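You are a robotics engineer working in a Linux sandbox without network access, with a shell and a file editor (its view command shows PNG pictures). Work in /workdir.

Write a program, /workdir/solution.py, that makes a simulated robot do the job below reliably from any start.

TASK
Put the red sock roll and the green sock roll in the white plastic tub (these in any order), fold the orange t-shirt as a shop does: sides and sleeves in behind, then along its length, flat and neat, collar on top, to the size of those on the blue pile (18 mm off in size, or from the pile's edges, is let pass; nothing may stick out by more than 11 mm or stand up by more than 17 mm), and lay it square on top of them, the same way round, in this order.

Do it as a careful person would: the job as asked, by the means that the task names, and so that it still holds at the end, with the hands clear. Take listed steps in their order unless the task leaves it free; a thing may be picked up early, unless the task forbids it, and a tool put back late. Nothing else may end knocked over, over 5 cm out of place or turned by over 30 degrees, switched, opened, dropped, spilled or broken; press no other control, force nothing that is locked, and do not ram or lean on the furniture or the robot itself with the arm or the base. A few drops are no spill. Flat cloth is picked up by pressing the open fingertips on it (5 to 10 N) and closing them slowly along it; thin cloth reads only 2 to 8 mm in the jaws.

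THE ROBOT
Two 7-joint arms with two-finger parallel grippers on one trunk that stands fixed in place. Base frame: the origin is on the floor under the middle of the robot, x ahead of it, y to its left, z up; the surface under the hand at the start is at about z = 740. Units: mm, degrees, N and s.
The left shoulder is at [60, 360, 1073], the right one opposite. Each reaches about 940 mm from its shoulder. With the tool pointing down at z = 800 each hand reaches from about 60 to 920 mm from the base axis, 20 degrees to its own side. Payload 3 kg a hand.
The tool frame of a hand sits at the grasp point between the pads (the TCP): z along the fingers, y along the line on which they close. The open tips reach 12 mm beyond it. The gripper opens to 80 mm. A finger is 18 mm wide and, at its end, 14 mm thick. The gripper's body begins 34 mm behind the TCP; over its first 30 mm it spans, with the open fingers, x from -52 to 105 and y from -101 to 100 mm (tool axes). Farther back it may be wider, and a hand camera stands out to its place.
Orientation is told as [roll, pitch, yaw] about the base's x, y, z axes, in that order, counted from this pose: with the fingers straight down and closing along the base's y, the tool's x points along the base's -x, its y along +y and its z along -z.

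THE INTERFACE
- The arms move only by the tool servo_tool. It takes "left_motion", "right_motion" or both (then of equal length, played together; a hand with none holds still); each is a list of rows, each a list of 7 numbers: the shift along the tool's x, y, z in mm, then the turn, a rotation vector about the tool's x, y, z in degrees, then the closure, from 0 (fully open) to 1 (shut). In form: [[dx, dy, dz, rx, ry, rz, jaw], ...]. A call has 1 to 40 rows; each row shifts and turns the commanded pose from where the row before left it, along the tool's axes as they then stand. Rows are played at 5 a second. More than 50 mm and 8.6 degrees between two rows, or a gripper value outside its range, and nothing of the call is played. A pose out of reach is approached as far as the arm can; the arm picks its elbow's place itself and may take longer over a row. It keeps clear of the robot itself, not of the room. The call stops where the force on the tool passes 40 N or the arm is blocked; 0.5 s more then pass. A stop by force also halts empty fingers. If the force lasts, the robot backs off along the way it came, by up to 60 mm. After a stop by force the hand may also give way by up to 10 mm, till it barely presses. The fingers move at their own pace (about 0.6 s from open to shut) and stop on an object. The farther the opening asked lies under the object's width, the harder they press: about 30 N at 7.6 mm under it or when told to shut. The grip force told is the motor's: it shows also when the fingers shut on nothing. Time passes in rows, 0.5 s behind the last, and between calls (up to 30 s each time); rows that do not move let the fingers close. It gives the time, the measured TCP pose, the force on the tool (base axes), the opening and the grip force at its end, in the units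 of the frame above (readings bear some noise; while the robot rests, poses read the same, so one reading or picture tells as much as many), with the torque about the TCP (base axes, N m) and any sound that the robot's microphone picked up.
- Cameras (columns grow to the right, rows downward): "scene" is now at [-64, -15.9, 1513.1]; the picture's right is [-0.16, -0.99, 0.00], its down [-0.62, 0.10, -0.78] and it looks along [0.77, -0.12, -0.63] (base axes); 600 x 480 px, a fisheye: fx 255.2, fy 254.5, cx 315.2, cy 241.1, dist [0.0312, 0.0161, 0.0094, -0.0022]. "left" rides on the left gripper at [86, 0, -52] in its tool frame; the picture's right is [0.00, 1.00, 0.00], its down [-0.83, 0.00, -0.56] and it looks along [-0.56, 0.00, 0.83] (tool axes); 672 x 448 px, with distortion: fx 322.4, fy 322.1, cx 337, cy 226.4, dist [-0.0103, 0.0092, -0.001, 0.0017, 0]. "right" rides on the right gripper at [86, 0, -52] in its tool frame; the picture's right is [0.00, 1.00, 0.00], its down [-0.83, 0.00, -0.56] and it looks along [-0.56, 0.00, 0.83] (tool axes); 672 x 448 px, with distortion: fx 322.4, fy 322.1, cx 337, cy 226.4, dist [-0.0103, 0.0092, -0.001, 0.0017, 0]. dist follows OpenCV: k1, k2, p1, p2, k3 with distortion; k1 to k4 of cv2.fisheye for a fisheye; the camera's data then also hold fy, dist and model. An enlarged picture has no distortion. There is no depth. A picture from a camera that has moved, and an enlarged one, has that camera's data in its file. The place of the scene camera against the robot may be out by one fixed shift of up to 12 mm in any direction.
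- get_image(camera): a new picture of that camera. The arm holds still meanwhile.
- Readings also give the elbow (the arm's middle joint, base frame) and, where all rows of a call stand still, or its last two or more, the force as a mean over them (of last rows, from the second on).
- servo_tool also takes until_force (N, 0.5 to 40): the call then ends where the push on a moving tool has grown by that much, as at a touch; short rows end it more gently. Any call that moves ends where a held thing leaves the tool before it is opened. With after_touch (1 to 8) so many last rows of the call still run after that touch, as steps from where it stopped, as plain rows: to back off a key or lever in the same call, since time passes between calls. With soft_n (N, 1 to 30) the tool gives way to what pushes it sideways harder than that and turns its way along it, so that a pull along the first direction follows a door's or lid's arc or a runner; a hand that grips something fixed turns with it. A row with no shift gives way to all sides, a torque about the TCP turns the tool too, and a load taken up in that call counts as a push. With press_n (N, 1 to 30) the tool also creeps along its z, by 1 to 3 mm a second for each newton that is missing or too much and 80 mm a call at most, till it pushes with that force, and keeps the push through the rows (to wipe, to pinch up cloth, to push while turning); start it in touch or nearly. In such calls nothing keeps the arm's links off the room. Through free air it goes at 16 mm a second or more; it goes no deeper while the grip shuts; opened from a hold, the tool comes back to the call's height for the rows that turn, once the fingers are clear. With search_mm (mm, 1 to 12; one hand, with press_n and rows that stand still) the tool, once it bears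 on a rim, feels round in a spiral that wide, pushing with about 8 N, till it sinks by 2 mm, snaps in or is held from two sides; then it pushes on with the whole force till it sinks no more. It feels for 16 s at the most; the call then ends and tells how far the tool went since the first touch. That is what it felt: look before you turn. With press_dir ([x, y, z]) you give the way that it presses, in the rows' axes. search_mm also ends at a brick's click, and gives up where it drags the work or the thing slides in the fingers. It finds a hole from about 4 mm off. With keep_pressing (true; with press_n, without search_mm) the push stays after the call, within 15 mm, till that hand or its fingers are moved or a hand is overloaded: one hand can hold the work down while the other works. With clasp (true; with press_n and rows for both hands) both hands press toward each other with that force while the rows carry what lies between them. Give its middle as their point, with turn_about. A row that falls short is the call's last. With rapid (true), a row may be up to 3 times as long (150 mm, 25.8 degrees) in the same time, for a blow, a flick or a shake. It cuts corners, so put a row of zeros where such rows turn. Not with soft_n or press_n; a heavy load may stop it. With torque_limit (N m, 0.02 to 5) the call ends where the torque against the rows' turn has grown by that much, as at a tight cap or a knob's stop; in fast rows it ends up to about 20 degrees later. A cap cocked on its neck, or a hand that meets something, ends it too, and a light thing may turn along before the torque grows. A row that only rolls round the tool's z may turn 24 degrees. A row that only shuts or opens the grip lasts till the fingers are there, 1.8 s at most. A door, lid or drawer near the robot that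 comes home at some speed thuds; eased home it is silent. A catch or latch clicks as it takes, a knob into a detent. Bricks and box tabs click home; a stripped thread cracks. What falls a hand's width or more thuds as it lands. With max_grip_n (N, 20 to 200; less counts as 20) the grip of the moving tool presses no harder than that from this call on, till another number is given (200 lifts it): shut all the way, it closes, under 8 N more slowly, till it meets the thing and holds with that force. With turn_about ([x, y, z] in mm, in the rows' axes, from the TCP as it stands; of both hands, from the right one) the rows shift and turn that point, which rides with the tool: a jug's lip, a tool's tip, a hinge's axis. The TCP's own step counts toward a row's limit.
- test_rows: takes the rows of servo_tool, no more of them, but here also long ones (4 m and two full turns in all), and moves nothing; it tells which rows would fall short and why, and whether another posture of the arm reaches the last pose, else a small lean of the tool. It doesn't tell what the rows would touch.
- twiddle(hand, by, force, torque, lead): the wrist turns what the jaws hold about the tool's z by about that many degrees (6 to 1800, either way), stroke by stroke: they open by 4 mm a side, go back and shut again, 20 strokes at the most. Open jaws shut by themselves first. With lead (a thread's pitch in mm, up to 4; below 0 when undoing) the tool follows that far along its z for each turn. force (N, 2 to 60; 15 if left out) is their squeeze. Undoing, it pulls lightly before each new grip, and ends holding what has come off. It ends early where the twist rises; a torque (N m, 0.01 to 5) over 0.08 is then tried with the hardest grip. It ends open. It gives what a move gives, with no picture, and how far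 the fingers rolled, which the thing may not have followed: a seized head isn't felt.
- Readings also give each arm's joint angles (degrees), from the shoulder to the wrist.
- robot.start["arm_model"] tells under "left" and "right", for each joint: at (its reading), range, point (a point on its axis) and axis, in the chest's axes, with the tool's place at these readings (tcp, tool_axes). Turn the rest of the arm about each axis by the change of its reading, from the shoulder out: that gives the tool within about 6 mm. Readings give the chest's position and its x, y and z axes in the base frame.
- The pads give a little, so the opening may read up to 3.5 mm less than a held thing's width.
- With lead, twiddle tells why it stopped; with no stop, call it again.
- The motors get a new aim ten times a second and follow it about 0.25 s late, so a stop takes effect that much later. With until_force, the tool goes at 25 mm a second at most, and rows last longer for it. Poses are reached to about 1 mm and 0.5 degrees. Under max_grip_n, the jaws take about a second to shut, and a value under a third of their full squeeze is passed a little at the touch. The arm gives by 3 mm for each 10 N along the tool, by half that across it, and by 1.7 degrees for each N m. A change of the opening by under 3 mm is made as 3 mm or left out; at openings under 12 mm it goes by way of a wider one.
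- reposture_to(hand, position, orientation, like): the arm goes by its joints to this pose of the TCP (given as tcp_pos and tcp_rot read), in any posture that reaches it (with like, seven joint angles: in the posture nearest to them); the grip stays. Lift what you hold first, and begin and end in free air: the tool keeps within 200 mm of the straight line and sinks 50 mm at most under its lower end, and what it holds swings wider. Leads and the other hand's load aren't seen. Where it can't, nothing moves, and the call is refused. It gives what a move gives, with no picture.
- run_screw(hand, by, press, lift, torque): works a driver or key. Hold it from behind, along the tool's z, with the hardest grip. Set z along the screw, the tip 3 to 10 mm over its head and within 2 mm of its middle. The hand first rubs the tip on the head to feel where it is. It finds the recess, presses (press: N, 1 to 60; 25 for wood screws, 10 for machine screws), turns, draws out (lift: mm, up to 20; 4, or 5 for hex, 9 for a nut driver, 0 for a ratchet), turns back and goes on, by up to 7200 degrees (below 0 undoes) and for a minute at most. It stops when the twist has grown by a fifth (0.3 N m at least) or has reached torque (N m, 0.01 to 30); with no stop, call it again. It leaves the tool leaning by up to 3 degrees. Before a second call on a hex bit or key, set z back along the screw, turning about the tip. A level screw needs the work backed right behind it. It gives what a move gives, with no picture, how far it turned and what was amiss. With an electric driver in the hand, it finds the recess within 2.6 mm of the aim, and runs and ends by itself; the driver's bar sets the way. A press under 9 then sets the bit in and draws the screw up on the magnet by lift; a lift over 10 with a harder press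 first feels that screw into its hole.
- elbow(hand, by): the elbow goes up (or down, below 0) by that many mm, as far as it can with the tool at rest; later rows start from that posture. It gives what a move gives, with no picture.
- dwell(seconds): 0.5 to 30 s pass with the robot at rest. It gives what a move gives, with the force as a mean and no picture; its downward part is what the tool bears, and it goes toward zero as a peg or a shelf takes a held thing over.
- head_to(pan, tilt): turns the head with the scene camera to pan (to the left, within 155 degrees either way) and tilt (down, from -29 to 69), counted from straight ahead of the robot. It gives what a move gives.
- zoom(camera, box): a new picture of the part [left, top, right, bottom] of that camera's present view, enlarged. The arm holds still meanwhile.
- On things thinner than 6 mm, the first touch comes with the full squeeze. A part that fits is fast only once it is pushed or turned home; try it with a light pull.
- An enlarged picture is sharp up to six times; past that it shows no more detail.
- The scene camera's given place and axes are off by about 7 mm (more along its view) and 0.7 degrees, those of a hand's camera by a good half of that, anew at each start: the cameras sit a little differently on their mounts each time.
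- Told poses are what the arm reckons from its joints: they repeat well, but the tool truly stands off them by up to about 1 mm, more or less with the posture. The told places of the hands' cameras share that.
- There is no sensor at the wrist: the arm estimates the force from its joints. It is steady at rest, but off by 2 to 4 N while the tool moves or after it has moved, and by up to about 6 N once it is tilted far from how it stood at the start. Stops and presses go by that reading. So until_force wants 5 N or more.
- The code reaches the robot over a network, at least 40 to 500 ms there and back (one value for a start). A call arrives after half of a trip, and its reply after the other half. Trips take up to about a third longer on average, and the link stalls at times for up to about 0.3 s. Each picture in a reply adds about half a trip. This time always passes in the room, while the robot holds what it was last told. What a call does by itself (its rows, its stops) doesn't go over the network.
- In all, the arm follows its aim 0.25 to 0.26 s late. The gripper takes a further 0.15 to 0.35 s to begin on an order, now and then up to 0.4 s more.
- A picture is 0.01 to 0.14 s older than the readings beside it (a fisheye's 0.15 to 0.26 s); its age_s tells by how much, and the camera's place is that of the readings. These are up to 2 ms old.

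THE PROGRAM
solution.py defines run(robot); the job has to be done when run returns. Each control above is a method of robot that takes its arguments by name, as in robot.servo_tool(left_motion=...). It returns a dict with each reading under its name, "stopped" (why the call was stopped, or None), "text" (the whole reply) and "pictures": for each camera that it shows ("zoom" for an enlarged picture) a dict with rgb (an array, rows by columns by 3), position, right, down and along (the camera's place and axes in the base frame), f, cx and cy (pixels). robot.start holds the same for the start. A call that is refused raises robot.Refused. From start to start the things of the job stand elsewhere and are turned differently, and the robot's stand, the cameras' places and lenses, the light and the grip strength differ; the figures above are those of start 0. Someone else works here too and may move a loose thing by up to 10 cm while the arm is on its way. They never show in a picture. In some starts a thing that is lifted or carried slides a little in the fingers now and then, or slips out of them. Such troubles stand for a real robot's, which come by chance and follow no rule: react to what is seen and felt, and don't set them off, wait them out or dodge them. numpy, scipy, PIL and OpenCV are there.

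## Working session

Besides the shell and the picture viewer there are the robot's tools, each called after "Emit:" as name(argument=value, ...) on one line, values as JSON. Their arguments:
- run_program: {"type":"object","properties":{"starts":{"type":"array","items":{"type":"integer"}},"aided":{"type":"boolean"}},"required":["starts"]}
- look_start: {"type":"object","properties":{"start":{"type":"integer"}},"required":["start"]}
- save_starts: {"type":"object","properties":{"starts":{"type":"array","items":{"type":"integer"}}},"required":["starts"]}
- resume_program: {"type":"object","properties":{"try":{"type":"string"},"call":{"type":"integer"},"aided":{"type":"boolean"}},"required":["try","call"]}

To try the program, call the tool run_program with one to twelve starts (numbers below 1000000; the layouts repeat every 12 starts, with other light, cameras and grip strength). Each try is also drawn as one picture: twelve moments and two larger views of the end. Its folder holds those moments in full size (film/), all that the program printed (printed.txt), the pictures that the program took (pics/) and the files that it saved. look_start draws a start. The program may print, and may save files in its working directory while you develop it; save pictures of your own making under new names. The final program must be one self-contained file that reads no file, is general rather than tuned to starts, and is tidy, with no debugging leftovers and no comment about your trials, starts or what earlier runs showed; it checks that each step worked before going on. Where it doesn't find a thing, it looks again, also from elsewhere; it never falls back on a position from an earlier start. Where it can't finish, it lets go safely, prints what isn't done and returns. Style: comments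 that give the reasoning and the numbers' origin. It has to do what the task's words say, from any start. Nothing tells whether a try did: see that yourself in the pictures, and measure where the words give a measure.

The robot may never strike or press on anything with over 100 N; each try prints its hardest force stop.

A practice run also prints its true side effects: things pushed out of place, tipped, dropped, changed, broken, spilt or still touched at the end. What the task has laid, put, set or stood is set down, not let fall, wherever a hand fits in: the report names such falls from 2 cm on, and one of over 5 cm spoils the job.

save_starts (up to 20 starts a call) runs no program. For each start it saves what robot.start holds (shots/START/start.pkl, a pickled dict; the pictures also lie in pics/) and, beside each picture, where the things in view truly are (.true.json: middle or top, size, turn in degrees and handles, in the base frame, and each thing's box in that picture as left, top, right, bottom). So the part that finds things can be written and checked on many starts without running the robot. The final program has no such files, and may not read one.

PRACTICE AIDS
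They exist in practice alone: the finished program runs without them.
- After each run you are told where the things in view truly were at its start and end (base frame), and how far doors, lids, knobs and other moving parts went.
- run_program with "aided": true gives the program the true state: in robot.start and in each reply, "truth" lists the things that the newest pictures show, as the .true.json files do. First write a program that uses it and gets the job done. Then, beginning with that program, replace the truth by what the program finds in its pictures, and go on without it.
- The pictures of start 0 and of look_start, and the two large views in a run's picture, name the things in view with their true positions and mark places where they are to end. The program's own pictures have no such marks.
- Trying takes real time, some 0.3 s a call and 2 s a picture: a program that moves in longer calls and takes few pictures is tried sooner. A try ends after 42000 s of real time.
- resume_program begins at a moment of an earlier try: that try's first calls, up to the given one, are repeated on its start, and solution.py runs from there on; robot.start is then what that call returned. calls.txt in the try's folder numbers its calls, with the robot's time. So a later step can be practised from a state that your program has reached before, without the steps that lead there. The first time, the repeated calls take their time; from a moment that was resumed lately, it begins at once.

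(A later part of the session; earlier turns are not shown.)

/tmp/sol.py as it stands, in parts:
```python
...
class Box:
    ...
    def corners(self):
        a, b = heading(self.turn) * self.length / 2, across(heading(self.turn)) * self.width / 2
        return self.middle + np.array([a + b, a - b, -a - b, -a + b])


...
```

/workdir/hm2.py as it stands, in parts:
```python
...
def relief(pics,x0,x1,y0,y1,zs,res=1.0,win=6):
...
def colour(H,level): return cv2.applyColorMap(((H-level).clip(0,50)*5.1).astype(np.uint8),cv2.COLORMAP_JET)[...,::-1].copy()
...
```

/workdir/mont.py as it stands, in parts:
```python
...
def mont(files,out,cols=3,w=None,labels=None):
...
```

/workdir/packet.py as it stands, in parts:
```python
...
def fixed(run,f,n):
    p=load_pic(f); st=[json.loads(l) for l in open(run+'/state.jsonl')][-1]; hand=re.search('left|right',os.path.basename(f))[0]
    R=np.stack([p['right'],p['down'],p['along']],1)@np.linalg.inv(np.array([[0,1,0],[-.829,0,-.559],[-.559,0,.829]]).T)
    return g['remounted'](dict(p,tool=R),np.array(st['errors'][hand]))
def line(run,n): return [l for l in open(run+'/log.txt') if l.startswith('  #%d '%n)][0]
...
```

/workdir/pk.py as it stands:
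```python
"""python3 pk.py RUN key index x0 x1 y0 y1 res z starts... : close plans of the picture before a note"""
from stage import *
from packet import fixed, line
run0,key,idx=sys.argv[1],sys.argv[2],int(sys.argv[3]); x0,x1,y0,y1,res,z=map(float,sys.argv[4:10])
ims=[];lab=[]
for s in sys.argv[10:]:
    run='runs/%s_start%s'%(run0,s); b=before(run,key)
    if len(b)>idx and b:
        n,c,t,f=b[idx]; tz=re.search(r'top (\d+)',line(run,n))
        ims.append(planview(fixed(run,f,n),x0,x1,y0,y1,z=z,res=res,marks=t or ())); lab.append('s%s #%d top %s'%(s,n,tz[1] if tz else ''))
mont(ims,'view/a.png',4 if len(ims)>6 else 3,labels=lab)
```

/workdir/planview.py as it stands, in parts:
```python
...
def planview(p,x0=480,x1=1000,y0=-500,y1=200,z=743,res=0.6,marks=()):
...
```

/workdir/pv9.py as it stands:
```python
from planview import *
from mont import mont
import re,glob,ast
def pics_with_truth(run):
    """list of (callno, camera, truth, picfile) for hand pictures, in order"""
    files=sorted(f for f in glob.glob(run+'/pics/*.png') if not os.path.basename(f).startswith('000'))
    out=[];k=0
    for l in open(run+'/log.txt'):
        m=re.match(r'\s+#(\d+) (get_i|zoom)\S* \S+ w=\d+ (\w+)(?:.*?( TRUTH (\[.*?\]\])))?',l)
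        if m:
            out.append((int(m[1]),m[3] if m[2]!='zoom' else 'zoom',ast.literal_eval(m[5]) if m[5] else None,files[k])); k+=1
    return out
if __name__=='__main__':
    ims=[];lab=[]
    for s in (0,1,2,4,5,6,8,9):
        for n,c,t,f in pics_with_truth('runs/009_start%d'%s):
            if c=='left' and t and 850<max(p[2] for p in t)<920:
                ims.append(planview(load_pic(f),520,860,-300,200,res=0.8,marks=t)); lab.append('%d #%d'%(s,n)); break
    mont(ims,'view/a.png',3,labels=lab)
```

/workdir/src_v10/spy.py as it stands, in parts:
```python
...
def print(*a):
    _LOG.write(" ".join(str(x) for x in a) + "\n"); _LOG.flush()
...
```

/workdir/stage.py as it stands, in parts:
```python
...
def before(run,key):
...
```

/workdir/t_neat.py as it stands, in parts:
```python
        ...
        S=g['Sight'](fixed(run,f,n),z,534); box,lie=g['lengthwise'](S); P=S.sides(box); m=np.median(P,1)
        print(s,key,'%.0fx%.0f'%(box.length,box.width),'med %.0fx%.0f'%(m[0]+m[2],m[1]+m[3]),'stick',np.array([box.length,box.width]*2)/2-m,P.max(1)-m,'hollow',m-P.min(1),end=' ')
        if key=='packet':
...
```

```bash
cd /workdir && cat stage.py | head -60; for n in 2 5 8; do tail -25 runs/024_start$n/log.txt | cut -c1-330; echo; done; ls runs/024_start5/pics | tail -30
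```

```text
"""python3 stage.py RUN key starts... : plan views of the picture logged just before the note line `key`"""
from pv9 import *
import sys
def before(run,key):
    pics=pics_with_truth(run); last=None; out=[]; k=0
    for l in open(run+'/log.txt'):
        m=re.match(r'\s+#(\d+) (get_i|zoom)',l)
        if m:
            if m[2]=='get_i': last=pics[k]
            k+=1
        elif l.startswith(key): out.append(last)
    return out
if __name__=='__main__':
    ims=[];lab=[]
    for s in sys.argv[3:]:
        for n,c,t,f in before('runs/%s_start%s'%(sys.argv[1],s),sys.argv[2]):
            ims.append(planview(load_pic(f),480,980,-200,440,res=1.0,marks=t or ())); lab.append('s%s #%d'%(s,n))
    mont(ims,'view/a.png',3,labels=lab)
  #153 servo t=398.7(+2.6) w=6600 9r  R[ 728 -213 1063][ 0 20  0] w77.6 F[1 1 1] e[ 336 -305 1239] 
  #154 get_i t=398.7(+0.0) w=6602 right TRUTH [[777, -167, 799], [776, -246, 804], [681, -170, 796], [666, -234, 786], [761, -215, 804]] top 827 open 0.26 CORNERS [[785, -126, 801], [565, -118, 793], [582, -336, 793], [784, -300, 795]] BLUE [681.0, -212.0] -86.0
stacked [[ 672.2 -218.2] 0.0 231x231] [[ 680.1 -213.2] 4.6 232x209] 307.0
square 17.922 0.097
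neat [[ 672.2 -218.2] 0.0 231x231] [231.0, 222.0] [231.0, 220.0] 6.0 16.5
STRICT the shirt is not folded to the pile's size
neat [[ 672.2 -218.2] 0.0 231x231] [231.0, 222.0] [231.0, 220.0] 6.0 16.5
STRICT the shirt does not lie square on the pile
  #155 servo t=400.2(+1.5) w=6605 1r  R[ 729 -213 1062][ 0 20  0] w77.6 F[1 2 2] e[ 335 -305 1240] 
  #156 get_i t=400.2(+0.0) w=6607 right TRUTH [[777, -167, 799], [776, -246, 804], [681, -170, 796], [666, -234, 786], [761, -215, 804]] top 827 open 0.26 CORNERS [[785, -126, 801], [565, -118, 793], [582, -336, 793], [784, -300, 795]] BLUE [681.0, -212.0] -86.0
stacked [[ 673.6 -218.8] 3.2 235x225] [[ 680.1 -213.2] 4.6 232x209] 258.0
  #157 servo t=402.6(+2.4) w=6612 2r  R[ 689 -258 1063][ 0 20  0] w77.6 F[1 1 0] e[ 289 -325 1303] 
  #158 get_i t=402.6(+0.0) w=6614 right TRUTH [[777, -167, 799], [776, -246, 804], [681, -170, 796], [666, -234, 786], [761, -215, 804]] top 827 open 0.26 CORNERS [[785, -126, 801], [565, -118, 793], [582, -336, 793], [784, -300, 795]] BLUE [681.0, -212.0] -86.0
  #159 servo t=404.9(+2.3) w=6619 2r  R[ 751 -260 1062][ 1 16  0] w77.6 F[ 0  0 -1] e[ 339 -322 1239] 
  #160 get_i t=404.9(+0.0) w=6620 right TRUTH [[777, -167, 799], [776, -246, 804], [681, -170, 796], [666, -234, 786], [761, -215, 804]] top 827 open 0.26 CORNERS [[785, -126, 801], [565, -118, 793], [582, -336, 793], [784, -300, 795]] BLUE [681.0, -212.0] -86.0
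  #161 servo t=407.2(+2.3) w=6625 2r  R[ 722 -180 1062][ 0 20  0] w77.6 F[ 0  0 -2] e[ 333 -293 1240] 
  #162 get_i t=407.2(+0.0) w=6627 right TRUTH [[777, -167, 799], [776, -246, 804], [681, -170, 796], [666, -234, 786], [761, -215, 804]] top 827 open 0.26 CORNERS [[785, -126, 801], [565, -118, 793], [582, -336, 793], [784, -300, 795]] BLUE [681.0, -212.0] -86.0
stereo [[ 673.6 -218.8] 3.2 235x225] [17.0, 25.0, 35.0, 40.0, 43.0] 53.51 [752.0, -110.0] [84.0, 104.0]
  #163 servo t=410.6(+3.4) w=6635 6r  R[ 525 -213  873][  0 -22   0] w77.6 F[ 1 -1  0] e[ 183 -310 1371] 
  #164 get_i t=410.6(+0.0) w=6638 right TRUTH [[777, -167, 799], [776, -246, 804], [681, -170, 796], [666, -234, 786], [761, -215, 804]] top 827 open 0.26 CORNERS [[785, -126, 801], [565, -118, 793], [582, -336, 793], [784, -300, 795]] BLUE [681.0, -212.0] -86.0
sides
  #165 servo t=414.8(+4.2) w=6648 11r  R[ 720 -406  863][  0 -22  90] w77.6 F[ 0  1 -2] e[ 289 -520 1242] 
  #166 get_i t=414.8(+0.0) w=6650 right TRUTH [[777, -167, 799], [776, -246, 804], [681, -170, 796], [666, -234, 786], [761, -215, 804]] top 827 open 0.26 CORNERS [[785, -126, 801], [565, -118, 793], [582, -336, 793], [784, -300, 795]] BLUE [681.0, -212.0] -86.0
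sides
CUTOFF

  #150 servo t=360.4(+1.4) w=6967 4r  L[773  17 925][  0 -42 -91] w56.4 F[2 0 1] e[ 376  396 1146] R[ 796 -434  930][ 14   2 104] w56.1 F[-1  0  2] e[ 366 -375 1187] 
  #151 repos t=363.5(+3.1) w=6974 left [ 500  540 1042][0 0 0] e[  79  379 1398] q[-12 -10 -10 135  -2  56 -21] 
  #152 repos t=366.7(+3.2) w=6982 right [ 500 -540 1042][0 0 0] e[  76 -386 1398] q[ -4 -11 -17 135  -4  56 -19] 
  #153 servo t=370.0(+3.3) w=6989 9r  R[ 725 -216 1063][ 0 20  0] w79.9 F[0 1 1] e[ 331 -306 1248] 
  #154 get_i t=370.0(+0.0) w=6990 right TRUTH [[768, -162, 793], [778, -261, 795], [669, -178, 801], [672, -226, 786], [770, -223, 788]] top 817 open 0.29 CORNERS [[765, -110, 791], [547, -118, 787], [564, -338, 796], [786, -320, 788]] BLUE [679.0, -215.0] -85.0
stacked [[ 665.3 -219. ] 4.5 235x225] [[ 676.8 -216.5] 5.8 232x209] 376.0
square 14.369 0.096
neat [[ 665.3 -219. ] 4.5 235x225] [235.0, 226.0] [225.0, 222.0] 7.29 10.433
  #155 servo t=371.1(+1.1) w=6992 1r  R[ 726 -217 1062][ 0 20  0] w79.9 F[0 2 1] e[ 331 -307 1247] 
  #156 get_i t=371.1(+0.0) w=6993 right TRUTH [[768, -162, 793], [778, -261, 795], [669, -178, 801], [672, -226, 786], [770, -223, 788]] top 817 open 0.29 CORNERS [[765, -110, 791], [547, -118, 787], [564, -338, 796], [786, -320, 788]] BLUE [679.0, -215.0] -85.0
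stacked [[ 665.6 -219.6] 4.2 235x224] [[ 676.8 -216.5] 5.8 232x209] 395.0
  #157 servo t=372.4(+1.3) w=6997 2r  R[ 679 -259 1063][ 0 20  0] w79.9 F[0 2 1] e[ 280 -325 1312] 
  #158 get_i t=372.4(+0.0) w=6999 right TRUTH [[768, -162, 793], [778, -261, 795], [669, -178, 801], [672, -226, 786], [770, -223, 788]] top 817 open 0.29 CORNERS [[765, -110, 791], [547, -118, 787], [564, -338, 796], [786, -320, 788]] BLUE [679.0, -215.0] -85.0
  #159 servo t=373.7(+1.3) w=7002 2r  R[ 744 -259 1062][ 0 18  0] w79.9 F[-1  1  0] e[ 341 -321 1235] 
  #160 get_i t=373.7(+0.0) w=7003 right TRUTH [[768, -162, 793], [778, -261, 795], [669, -178, 801], [672, -226, 786], [770, -223, 788]] top 817 open 0.29 CORNERS [[765, -110, 791], [547, -118, 787], [564, -338, 796], [786, -320, 788]] BLUE [679.0, -215.0] -85.0
  #161 servo t=374.8(+1.1) w=7005 2r  R[ 715 -180 1062][ 0 20  0] w79.9 F[1 1 1] e[ 324 -294 1254] 
  #162 get_i t=374.8(+0.0) w=7007 right TRUTH [[768, -162, 793], [778, -261, 795], [669, -178, 801], [672, -226, 786], [770, -223, 788]] top 817 open 0.29 CORNERS [[765, -110, 791], [547, -118, 787], [564, -338, 796], [786, -320, 788]] BLUE [679.0, -215.0] -85.0
stereo [[ 665.6 -219.6] 4.2 235x224] [13.0, 22.0, 26.0, 30.0, 43.0] 62.308 [742.0, -110.0] [84.0, 104.0]
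  #163 servo t=377.8(+3.0) w=7013 6r  R[ 521 -215  873][  0 -22   0] w79.9 F[-2  0 -1] e[ 181 -312 1372] 
  #164 get_i t=377.8(+0.0) w=7015 right TRUTH [[768, -162, 793], [778, -261, 795], [669, -178, 801], [672, -226, 786], [770, -223, 788]] top 817 open 0.29 CORNERS [[765, -110, 791], [547, -118, 787], [564, -338, 796], [786, -320, 788]] BLUE [679.0, -215.0] -85.0
sides
  #165 servo t=380.9(+3.1) w=7021 11r  R[ 716 -412  862][  0 -22  90] w79.9 F[ 0  1 -1] e[ 286 -521 1245] 
  #166 get_i t=380.9(+0.0) w=7024 right TRUTH [[768, -162, 793], [778, -261, 795], [669, -178, 801], [672, -226, 786], [770, -223, 788]] top 817 open 0.29 CORNERS [[765, -110, 791], [547, -118, 787], [564, -338, 796], [786, -320, 788]] BLUE [679.0, -215.0] -85.0
sides
CUTOFF

  #160 repos t=372.6(+4.0) w=6501 left [ 501  540 1042][0 0 0] e[  79  379 1398] q[-12 -10 -10 135  -2  56 -21] 
  #161 repos t=375.5(+2.9) w=6510 right [ 500 -540 1042][0 0 0] e[  75 -386 1398] q[ -5 -11 -17 135  -4  56 -20] 
  #162 servo t=378.2(+2.7) w=6517 9r  R[ 732 -201 1061][ 0 19  0] w80.0 F[-2  2  0] e[ 338 -301 1234] 
  #163 get_i t=378.2(+0.0) w=6518 right TRUTH [[788, -146, 792], [770, -266, 805], [689, -159, 799], [684, -234, 787], [770, -201, 797]] top 820 open 0.27 CORNERS [[791, -111, 787], [569, -109, 787], [566, -317, 774], [772, -315, 790]] BLUE [685.0, -200.0] -86.0
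stacked [[ 673.7 -204.5] 1.6 242x221] [[ 683.4 -202.4] 4.8 232x207] 189.0
square 16.154 0.099
neat [[ 673.7 -204.5] 1.6 242x221] [242.0, 226.0] [221.0, 214.0] 9.476 11.558
STRICT the shirt does not lie square on the pile
  #164 servo t=379.3(+1.1) w=6520 1r  R[ 732 -203 1062][ 0 19  0] w80.0 F[-1  1  0] e[ 338 -302 1234] 
  #165 get_i t=379.3(+0.0) w=6522 right TRUTH [[788, -146, 792], [770, -266, 805], [689, -159, 799], [684, -234, 787], [770, -201, 797]] top 820 open 0.27 CORNERS [[791, -111, 787], [569, -109, 787], [566, -317, 774], [772, -315, 790]] BLUE [685.0, -200.0] -86.0
stacked [[ 673.6 -203.9] 1.3 241x221] [[ 683.4 -202.4] 4.8 232x207] 189.0
  #166 servo t=380.5(+1.2) w=6526 2r  R[ 688 -245 1062][ 0 20  0] w80.0 F[ 1  1 -1] e[ 289 -321 1303] 
  #167 get_i t=380.5(+0.0) w=6527 right TRUTH [[788, -146, 792], [770, -266, 805], [689, -159, 799], [684, -234, 787], [770, -201, 797]] top 820 open 0.27 CORNERS [[791, -111, 787], [569, -109, 787], [566, -317, 774], [772, -315, 790]] BLUE [685.0, -200.0] -86.0
  #168 servo t=381.6(+1.1) w=6530 2r  R[ 751 -243 1063][ 0 16  0] w80.0 F[-1  0  1] e[ 338 -316 1238] 
  #169 get_i t=381.6(+0.0) w=6531 right TRUTH [[788, -146, 792], [770, -266, 805], [689, -159, 799], [684, -234, 787], [770, -201, 797]] top 820 open 0.27 CORNERS [[791, -111, 787], [569, -109, 787], [566, -317, 774], [772, -315, 790]] BLUE [685.0, -200.0] -86.0
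  #170 servo t=382.7(+1.1) w=6534 2r  R[ 724 -164 1062][ 0 19  0] w80.0 F[ 0  0 -1] e[ 334 -288 1235] 
  #171 get_i t=382.7(+0.0) w=6535 right TRUTH [[788, -146, 792], [770, -266, 805], [689, -159, 799], [684, -234, 787], [770, -201, 797]] top 820 open 0.27 CORNERS [[791, -111, 787], [569, -109, 787], [566, -317, 774], [772, -315, 790]] BLUE [685.0, -200.0] -86.0
stereo [[ 673.6 -203.9] 1.3 241x221] [13.0, 21.0, 27.0, 35.0, 38.0] 38.823 [616.0, -146.0] [-57.0, 60.0]
  #172 servo t=385.7(+3.0) w=6544 6r  R[ 528 -201  873][  0 -22   0] w80.0 F[2 0 1] e[ 184 -304 1370] 
  #173 get_i t=385.7(+0.0) w=6546 right TRUTH [[788, -146, 792], [770, -266, 805], [689, -159, 799], [684, -234, 787], [770, -201, 797]] top 820 open 0.27 CORNERS [[791, -111, 787], [569, -109, 787], [566, -317, 774], [772, -315, 790]] BLUE [685.0, -200.0] -86.0
sides
  #174 servo t=388.8(+3.1) w=6553 12r  R[ 724 -396  862][  0 -22  90] w80.0 F[0 0 0] e[ 295 -510 1244] 
  #175 get_i t=388.8(+0.0) w=6556 right TRUTH [[788, -146, 792], [770, -266, 805], [689, -159, 799], [684, -234, 787], [770, -201, 797]] top 820 open 0.27 CORNERS [[791, -111, 787], [569, -109, 787], [566, -317, 774], [772, -315, 790]] BLUE [685.0, -200.0] -86.0
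sides
CUTOFF

152_left.json
152_left.png
155_right.json
155_right.png
162_right.json
162_right.png
168_left.json
168_left.png
178_zoom.json
178_zoom.png
179_left.json
179_left.png
180_right.json
180_right.png
182_zoom.json
182_zoom.png
189_right.json
189_right.png
191_right.json
191_right.png
193_right.json
193_right.png
195_right.json
195_right.png
197_right.json
197_right.png
199_right.json
199_right.png
202_right.json
202_right.png
```

```bash
cd /workdir && cat mont.py | head -30; python3 - <<'E'
import glob,cv2,numpy as np
from mont import mont
ims=[];lab=[]
for s in (2,5,8):
    f=sorted(glob.glob('runs/024_start%d/pics/*_right.png'%s))[-2:]
    for x in f:
        ims.append(cv2.cvtColor(cv2.imread(x),cv2.COLOR_BGR2RGB)); lab.append('s%d'%s)
mont(ims,'view/a.png',2,labels=lab)
E
```

```text
import sys
from PIL import Image, ImageDraw
def mont(files,out,cols=3,w=None,labels=None):
    ims=[Image.open(f).convert('RGB') if isinstance(f,str) else Image.fromarray(f) for f in files]
    if w: ims=[i.resize((w,int(i.height*w/i.width)),Image.LANCZOS) for i in ims]
    W=max(i.width for i in ims);H=max(i.height for i in ims)
    rows=(len(ims)+cols-1)//cols
    M=Image.new('RGB',(W*cols,H*rows))
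    for k,i in enumerate(ims):
        M.paste(i,((k%cols)*W,(k//cols)*H))
        t=labels[k] if labels else (files[k].split('/')[-1] if isinstance(files[k],str) else str(k))
        ImageDraw.Draw(M).text(((k%cols)*W+3,(k//cols)*H+3),t,fill=(255,255,0))
    M.save(out)
if __name__=='__main__':
    mont(sys.argv[4:],sys.argv[1],int(sys.argv[2]),int(sys.argv[3]) or None)
```

View /workdir/view/a.png

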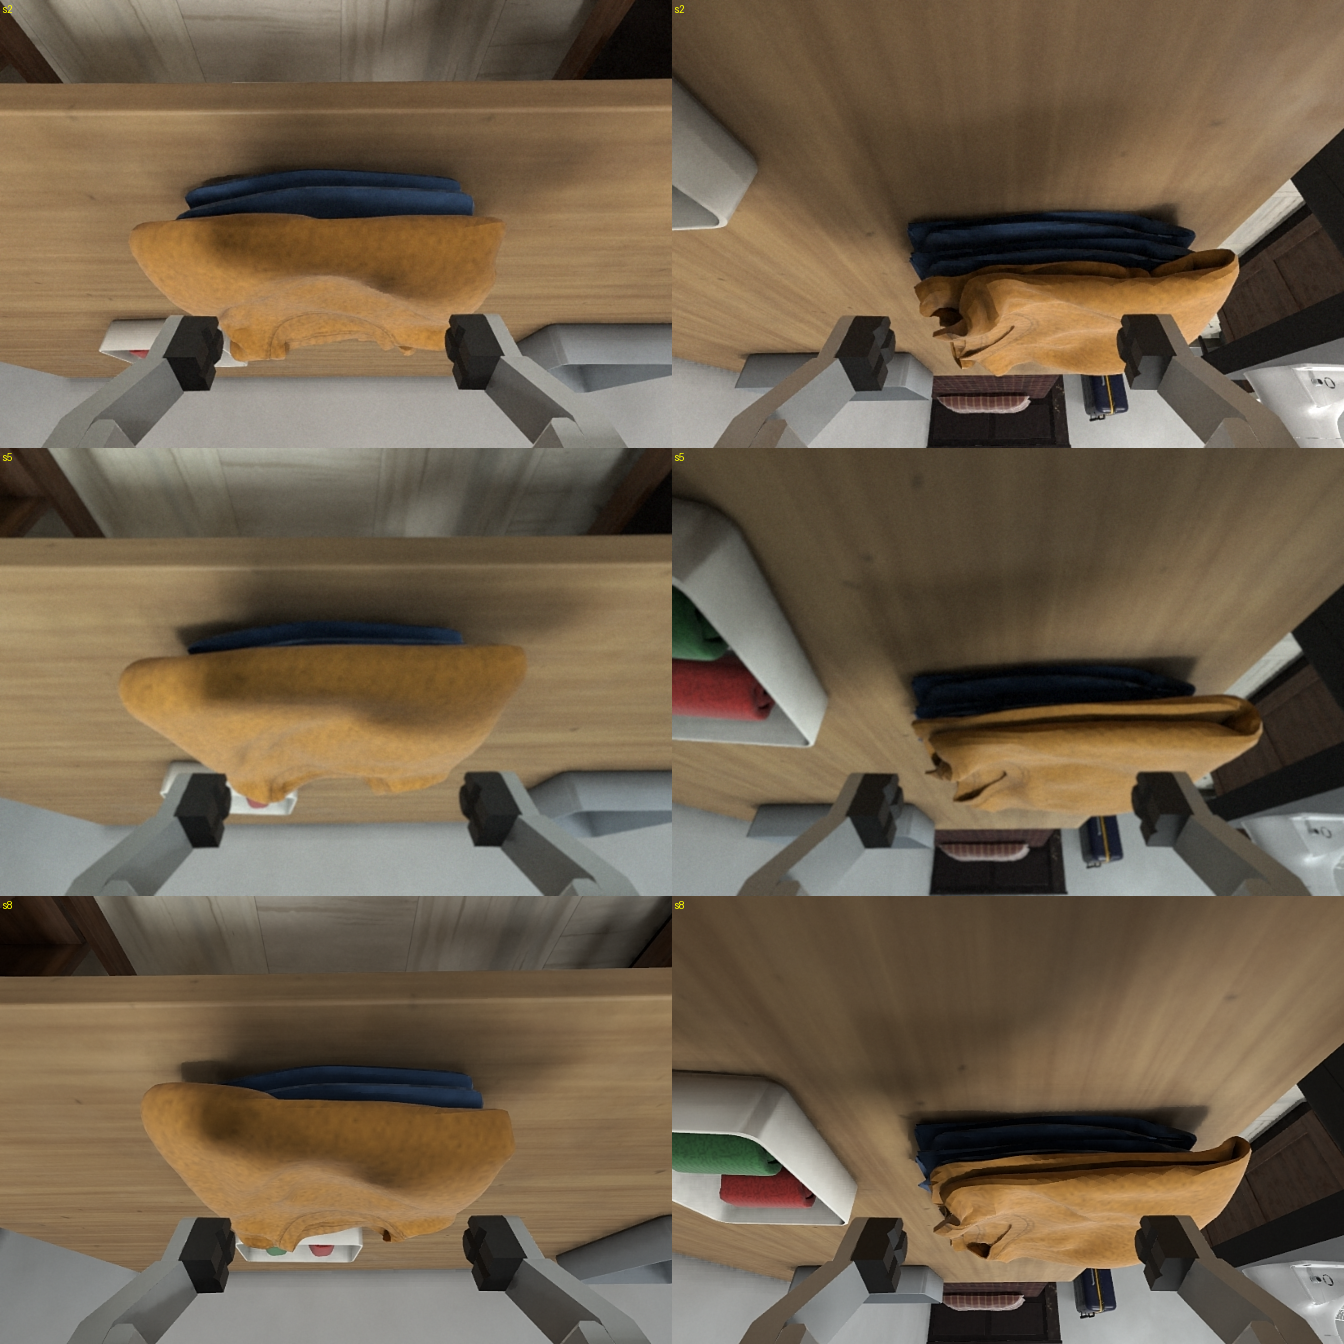

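```bash
cd /workdir && cat hm2.py; cat packet.py | head -40; grep -n "def relief" -A40 src/c_vision.py
```

```text
from packet import *
def relief(pics,x0,x1,y0,y1,zs,res=1.0,win=6):
    xs=np.arange(x1,x0,-res); ys=np.arange(y1,y0,-res); S=[]
    L=[np.log(p['rgb'].astype(np.float32).mean(2)+3) for p in pics]
    for z in zs:
        G=np.stack(np.broadcast_arrays(xs[:,None],ys[None,:],z),-1); W=[]
        for p,l in zip(pics,L):
            u,v=project(p,G); im=cv2.remap(l,u.astype(np.float32),v.astype(np.float32),cv2.INTER_CUBIC)
            im=cv2.GaussianBlur(im,(0,0),1.0/res)-cv2.GaussianBlur(im,(0,0),3.5/res)
            W.append(im/np.sqrt(cv2.GaussianBlur(im*im,(0,0),4/res)+1e-6))
        S.append(np.mean([cv2.GaussianBlur(W[a]*W[b],(0,0),win/res) for a in range(len(W)) for b in range(a)],0))
    S=np.array(S); return np.array(zs)[S.argmax(0)],S.max(0)
def colour(H,level): return cv2.applyColorMap(((H-level).clip(0,50)*5.1).astype(np.uint8),cv2.COLORMAP_JET)[...,::-1].copy()
if __name__=='__main__':
    ims=[];lab=[]
    for s in sys.argv[2:]:
        run='runs/%s_start%s'%(sys.argv[1],s); P=pics_with_truth(run); b=before(run,'strip')[0]; k=P.index(b)
        pics=[fixed(run,f,n) for n,c,t,f in P[k-1:k+1]]
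        H,Q=relief(pics,520,800,-60,400,np.arange(734,790,1.0))
        ims.append(planview(pics[1],520,800,-60,400,z=748,res=1.0)); lab.append('s'+s+re.search(r' top \d+',line(run,b[0]))[0])
        ims.append(colour(H,740)); lab.append('Q %.2f'%np.median(Q[45:-45,50:-50]))
    mont(ims,'view/a.png',4,labels=lab)
"""python3 packet.py RUN starts... : plan of the packet on the pile"""
from stage import *
import json
def fixed(run,f,n):
    p=load_pic(f); st=[json.loads(l) for l in open(run+'/state.jsonl')][-1]; hand=re.search('left|right',os.path.basename(f))[0]
    R=np.stack([p['right'],p['down'],p['along']],1)@np.linalg.inv(np.array([[0,1,0],[-.829,0,-.559],[-.559,0,.829]]).T)
    return g['remounted'](dict(p,tool=R),np.array(st['errors'][hand]))
def line(run,n): return [l for l in open(run+'/log.txt') if l.startswith('  #%d '%n)][0]
if __name__=='__main__':
    ims=[];lab=[]
    for s in sys.argv[2:]:
        run='runs/%s_start%s'%(sys.argv[1],s)
        for n,c,t,f in before(run,'packet'):
            l=line(run,n); m=re.search(r'BLUE (\[.*?\]) (\S+)',l); c0=ast.literal_eval(m[1]) if m else [668,-250]
            im=planview(fixed(run,f,n),c0[0]-150,c0[0]+170,c0[1]-160,c0[1]+160,z=792,res=0.7,marks=t or ())
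            if m:
                b=g['Box'](c0,float(m[2]),215,244,0).corners(); cv2.polylines(im,[np.c_[(c0[1]+160-b[:,1])/0.7,(c0[0]+170-b[:,0])/0.7].astype(np.int32)],True,(255,0,0),1)
            tz=re.search(r'top (\d+)',l); ims.append(im); lab.append('s%s top %s'%(s,tz[1] if tz else ''))
    mont(ims,'view/a.png',4,labels=lab)
237:def relief(pictures, box, level):
238-    """Heights above the level within a box, a millimetre to a pixel, from pictures taken some way apart.
239-
240-    Each is redrawn on one plane after another. Where a plane meets the cloth, its grain agrees in all of them.
241-    """
242-    along, aside = np.mgrid[-box.length / 2:box.length / 2, -box.width / 2:box.width / 2]
243-    flat = box.middle + along[..., None] * heading(box.turn) + aside[..., None] * across(heading(box.turn))
244-    lights = [np.log(p["rgb"].astype(np.float32).mean(2) + 3) for p in pictures]
245-    heights, scores = np.arange(-8.0, 72.0), []
246-    for height in heights:
247-        grains = []
248-        for picture, light in zip(pictures, lights):
249-            u, v = project(picture, np.dstack([flat, np.full(along.shape, level + height)]))
250-            drawn = cv2.remap(light, u.astype(np.float32), v.astype(np.float32), cv2.INTER_CUBIC)
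251-            grain = cv2.GaussianBlur(drawn, (0, 0), 1.0) - cv2.GaussianBlur(drawn, (0, 0), 3.5)
252-            grains.append(grain / np.sqrt(cv2.GaussianBlur(grain * grain, (0, 0), 4.0) + 1e-6))
253-        scores.append(cv2.GaussianBlur(sum(grains[k] * grains[k - 1] for k in range(len(grains))), (0, 0), 6.0))
254-    return heights[np.argmax(scores, axis=0)], flat
```

```bash
cd /workdir && cat > hm3.py <<'E'
"""python3 hm3.py RUN starts... : plan and height map of the shirt on the pile"""
from hm2 import *
ims=[];lab=[]
for s in sys.argv[2:]:
    run='runs/%s_start%s'%(sys.argv[1],s); P=pics_with_truth(run); bs=before(run,'stereo')
    if not bs: continue
    b=bs[-1]; k=P.index(b)
    pics=[fixed(run,f,n) for n,c,t,f in P[k-2:k+1]]
    l=line(run,b[0]); m=re.search(r'BLUE (\[.*?\]) (\S+)',l); c0=ast.literal_eval(m[1])
    x0,x1,y0,y1=c0[0]-150,c0[0]+140,c0[1]-135,c0[1]+135
    H,Q=relief(pics,x0,x1,y0,y1,np.arange(776,835,1.0),res=0.8)
    im=planview(pics[1],x0,x1,y0,y1,z=800,res=0.8,marks=b[2] or ())
    bx=g['Box'](c0,float(m[2]),215,244,0).corners(); poly=[np.c_[(y1-bx[:,1])/0.8,(x1-bx[:,0])/0.8].astype(np.int32)]
    cv2.polylines(im,poly,True,(255,0,0),1)
    ims.append(im); lab.append('s'+s+re.search(r' top \d+',l)[0])
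    c=colour(H,781); c[Q<0.25]=0
    ims.append(c); lab.append('med %.0f'%(np.median(H[60:-60,50:-50])-781))
mont(ims,'view/a.png',6 if len(ims)>8 else 4,labels=lab)
E
python3 hm3.py 024 2 5 8 1
```

```text
(no output)
```

View /workdir/view/a.png

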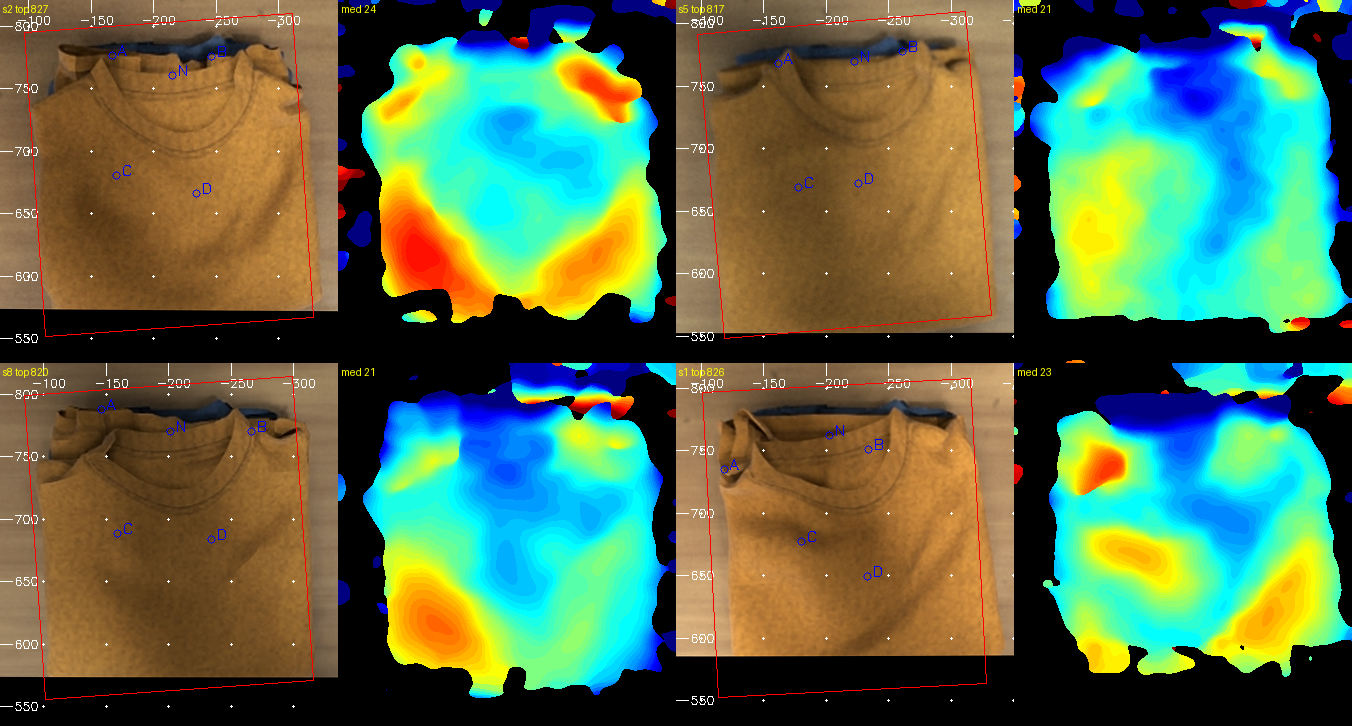

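```bash
cd /workdir && python3 pk.py 024 strip 0 520 800 -210 340 1.0 746 1 2 3 4 5 7 8 9 10 11 && python3 - <<'E'
from PIL import Image
im=Image.open('/workdir/view/a.png'); print(im.size)
E
cp view/a.png view/b.png; python3 pk.py 024 packet 0 530 810 -30 280 0.7 752 1 2 3 4 5 7 8 9 10 11
```

```text
(2200, 840)
```

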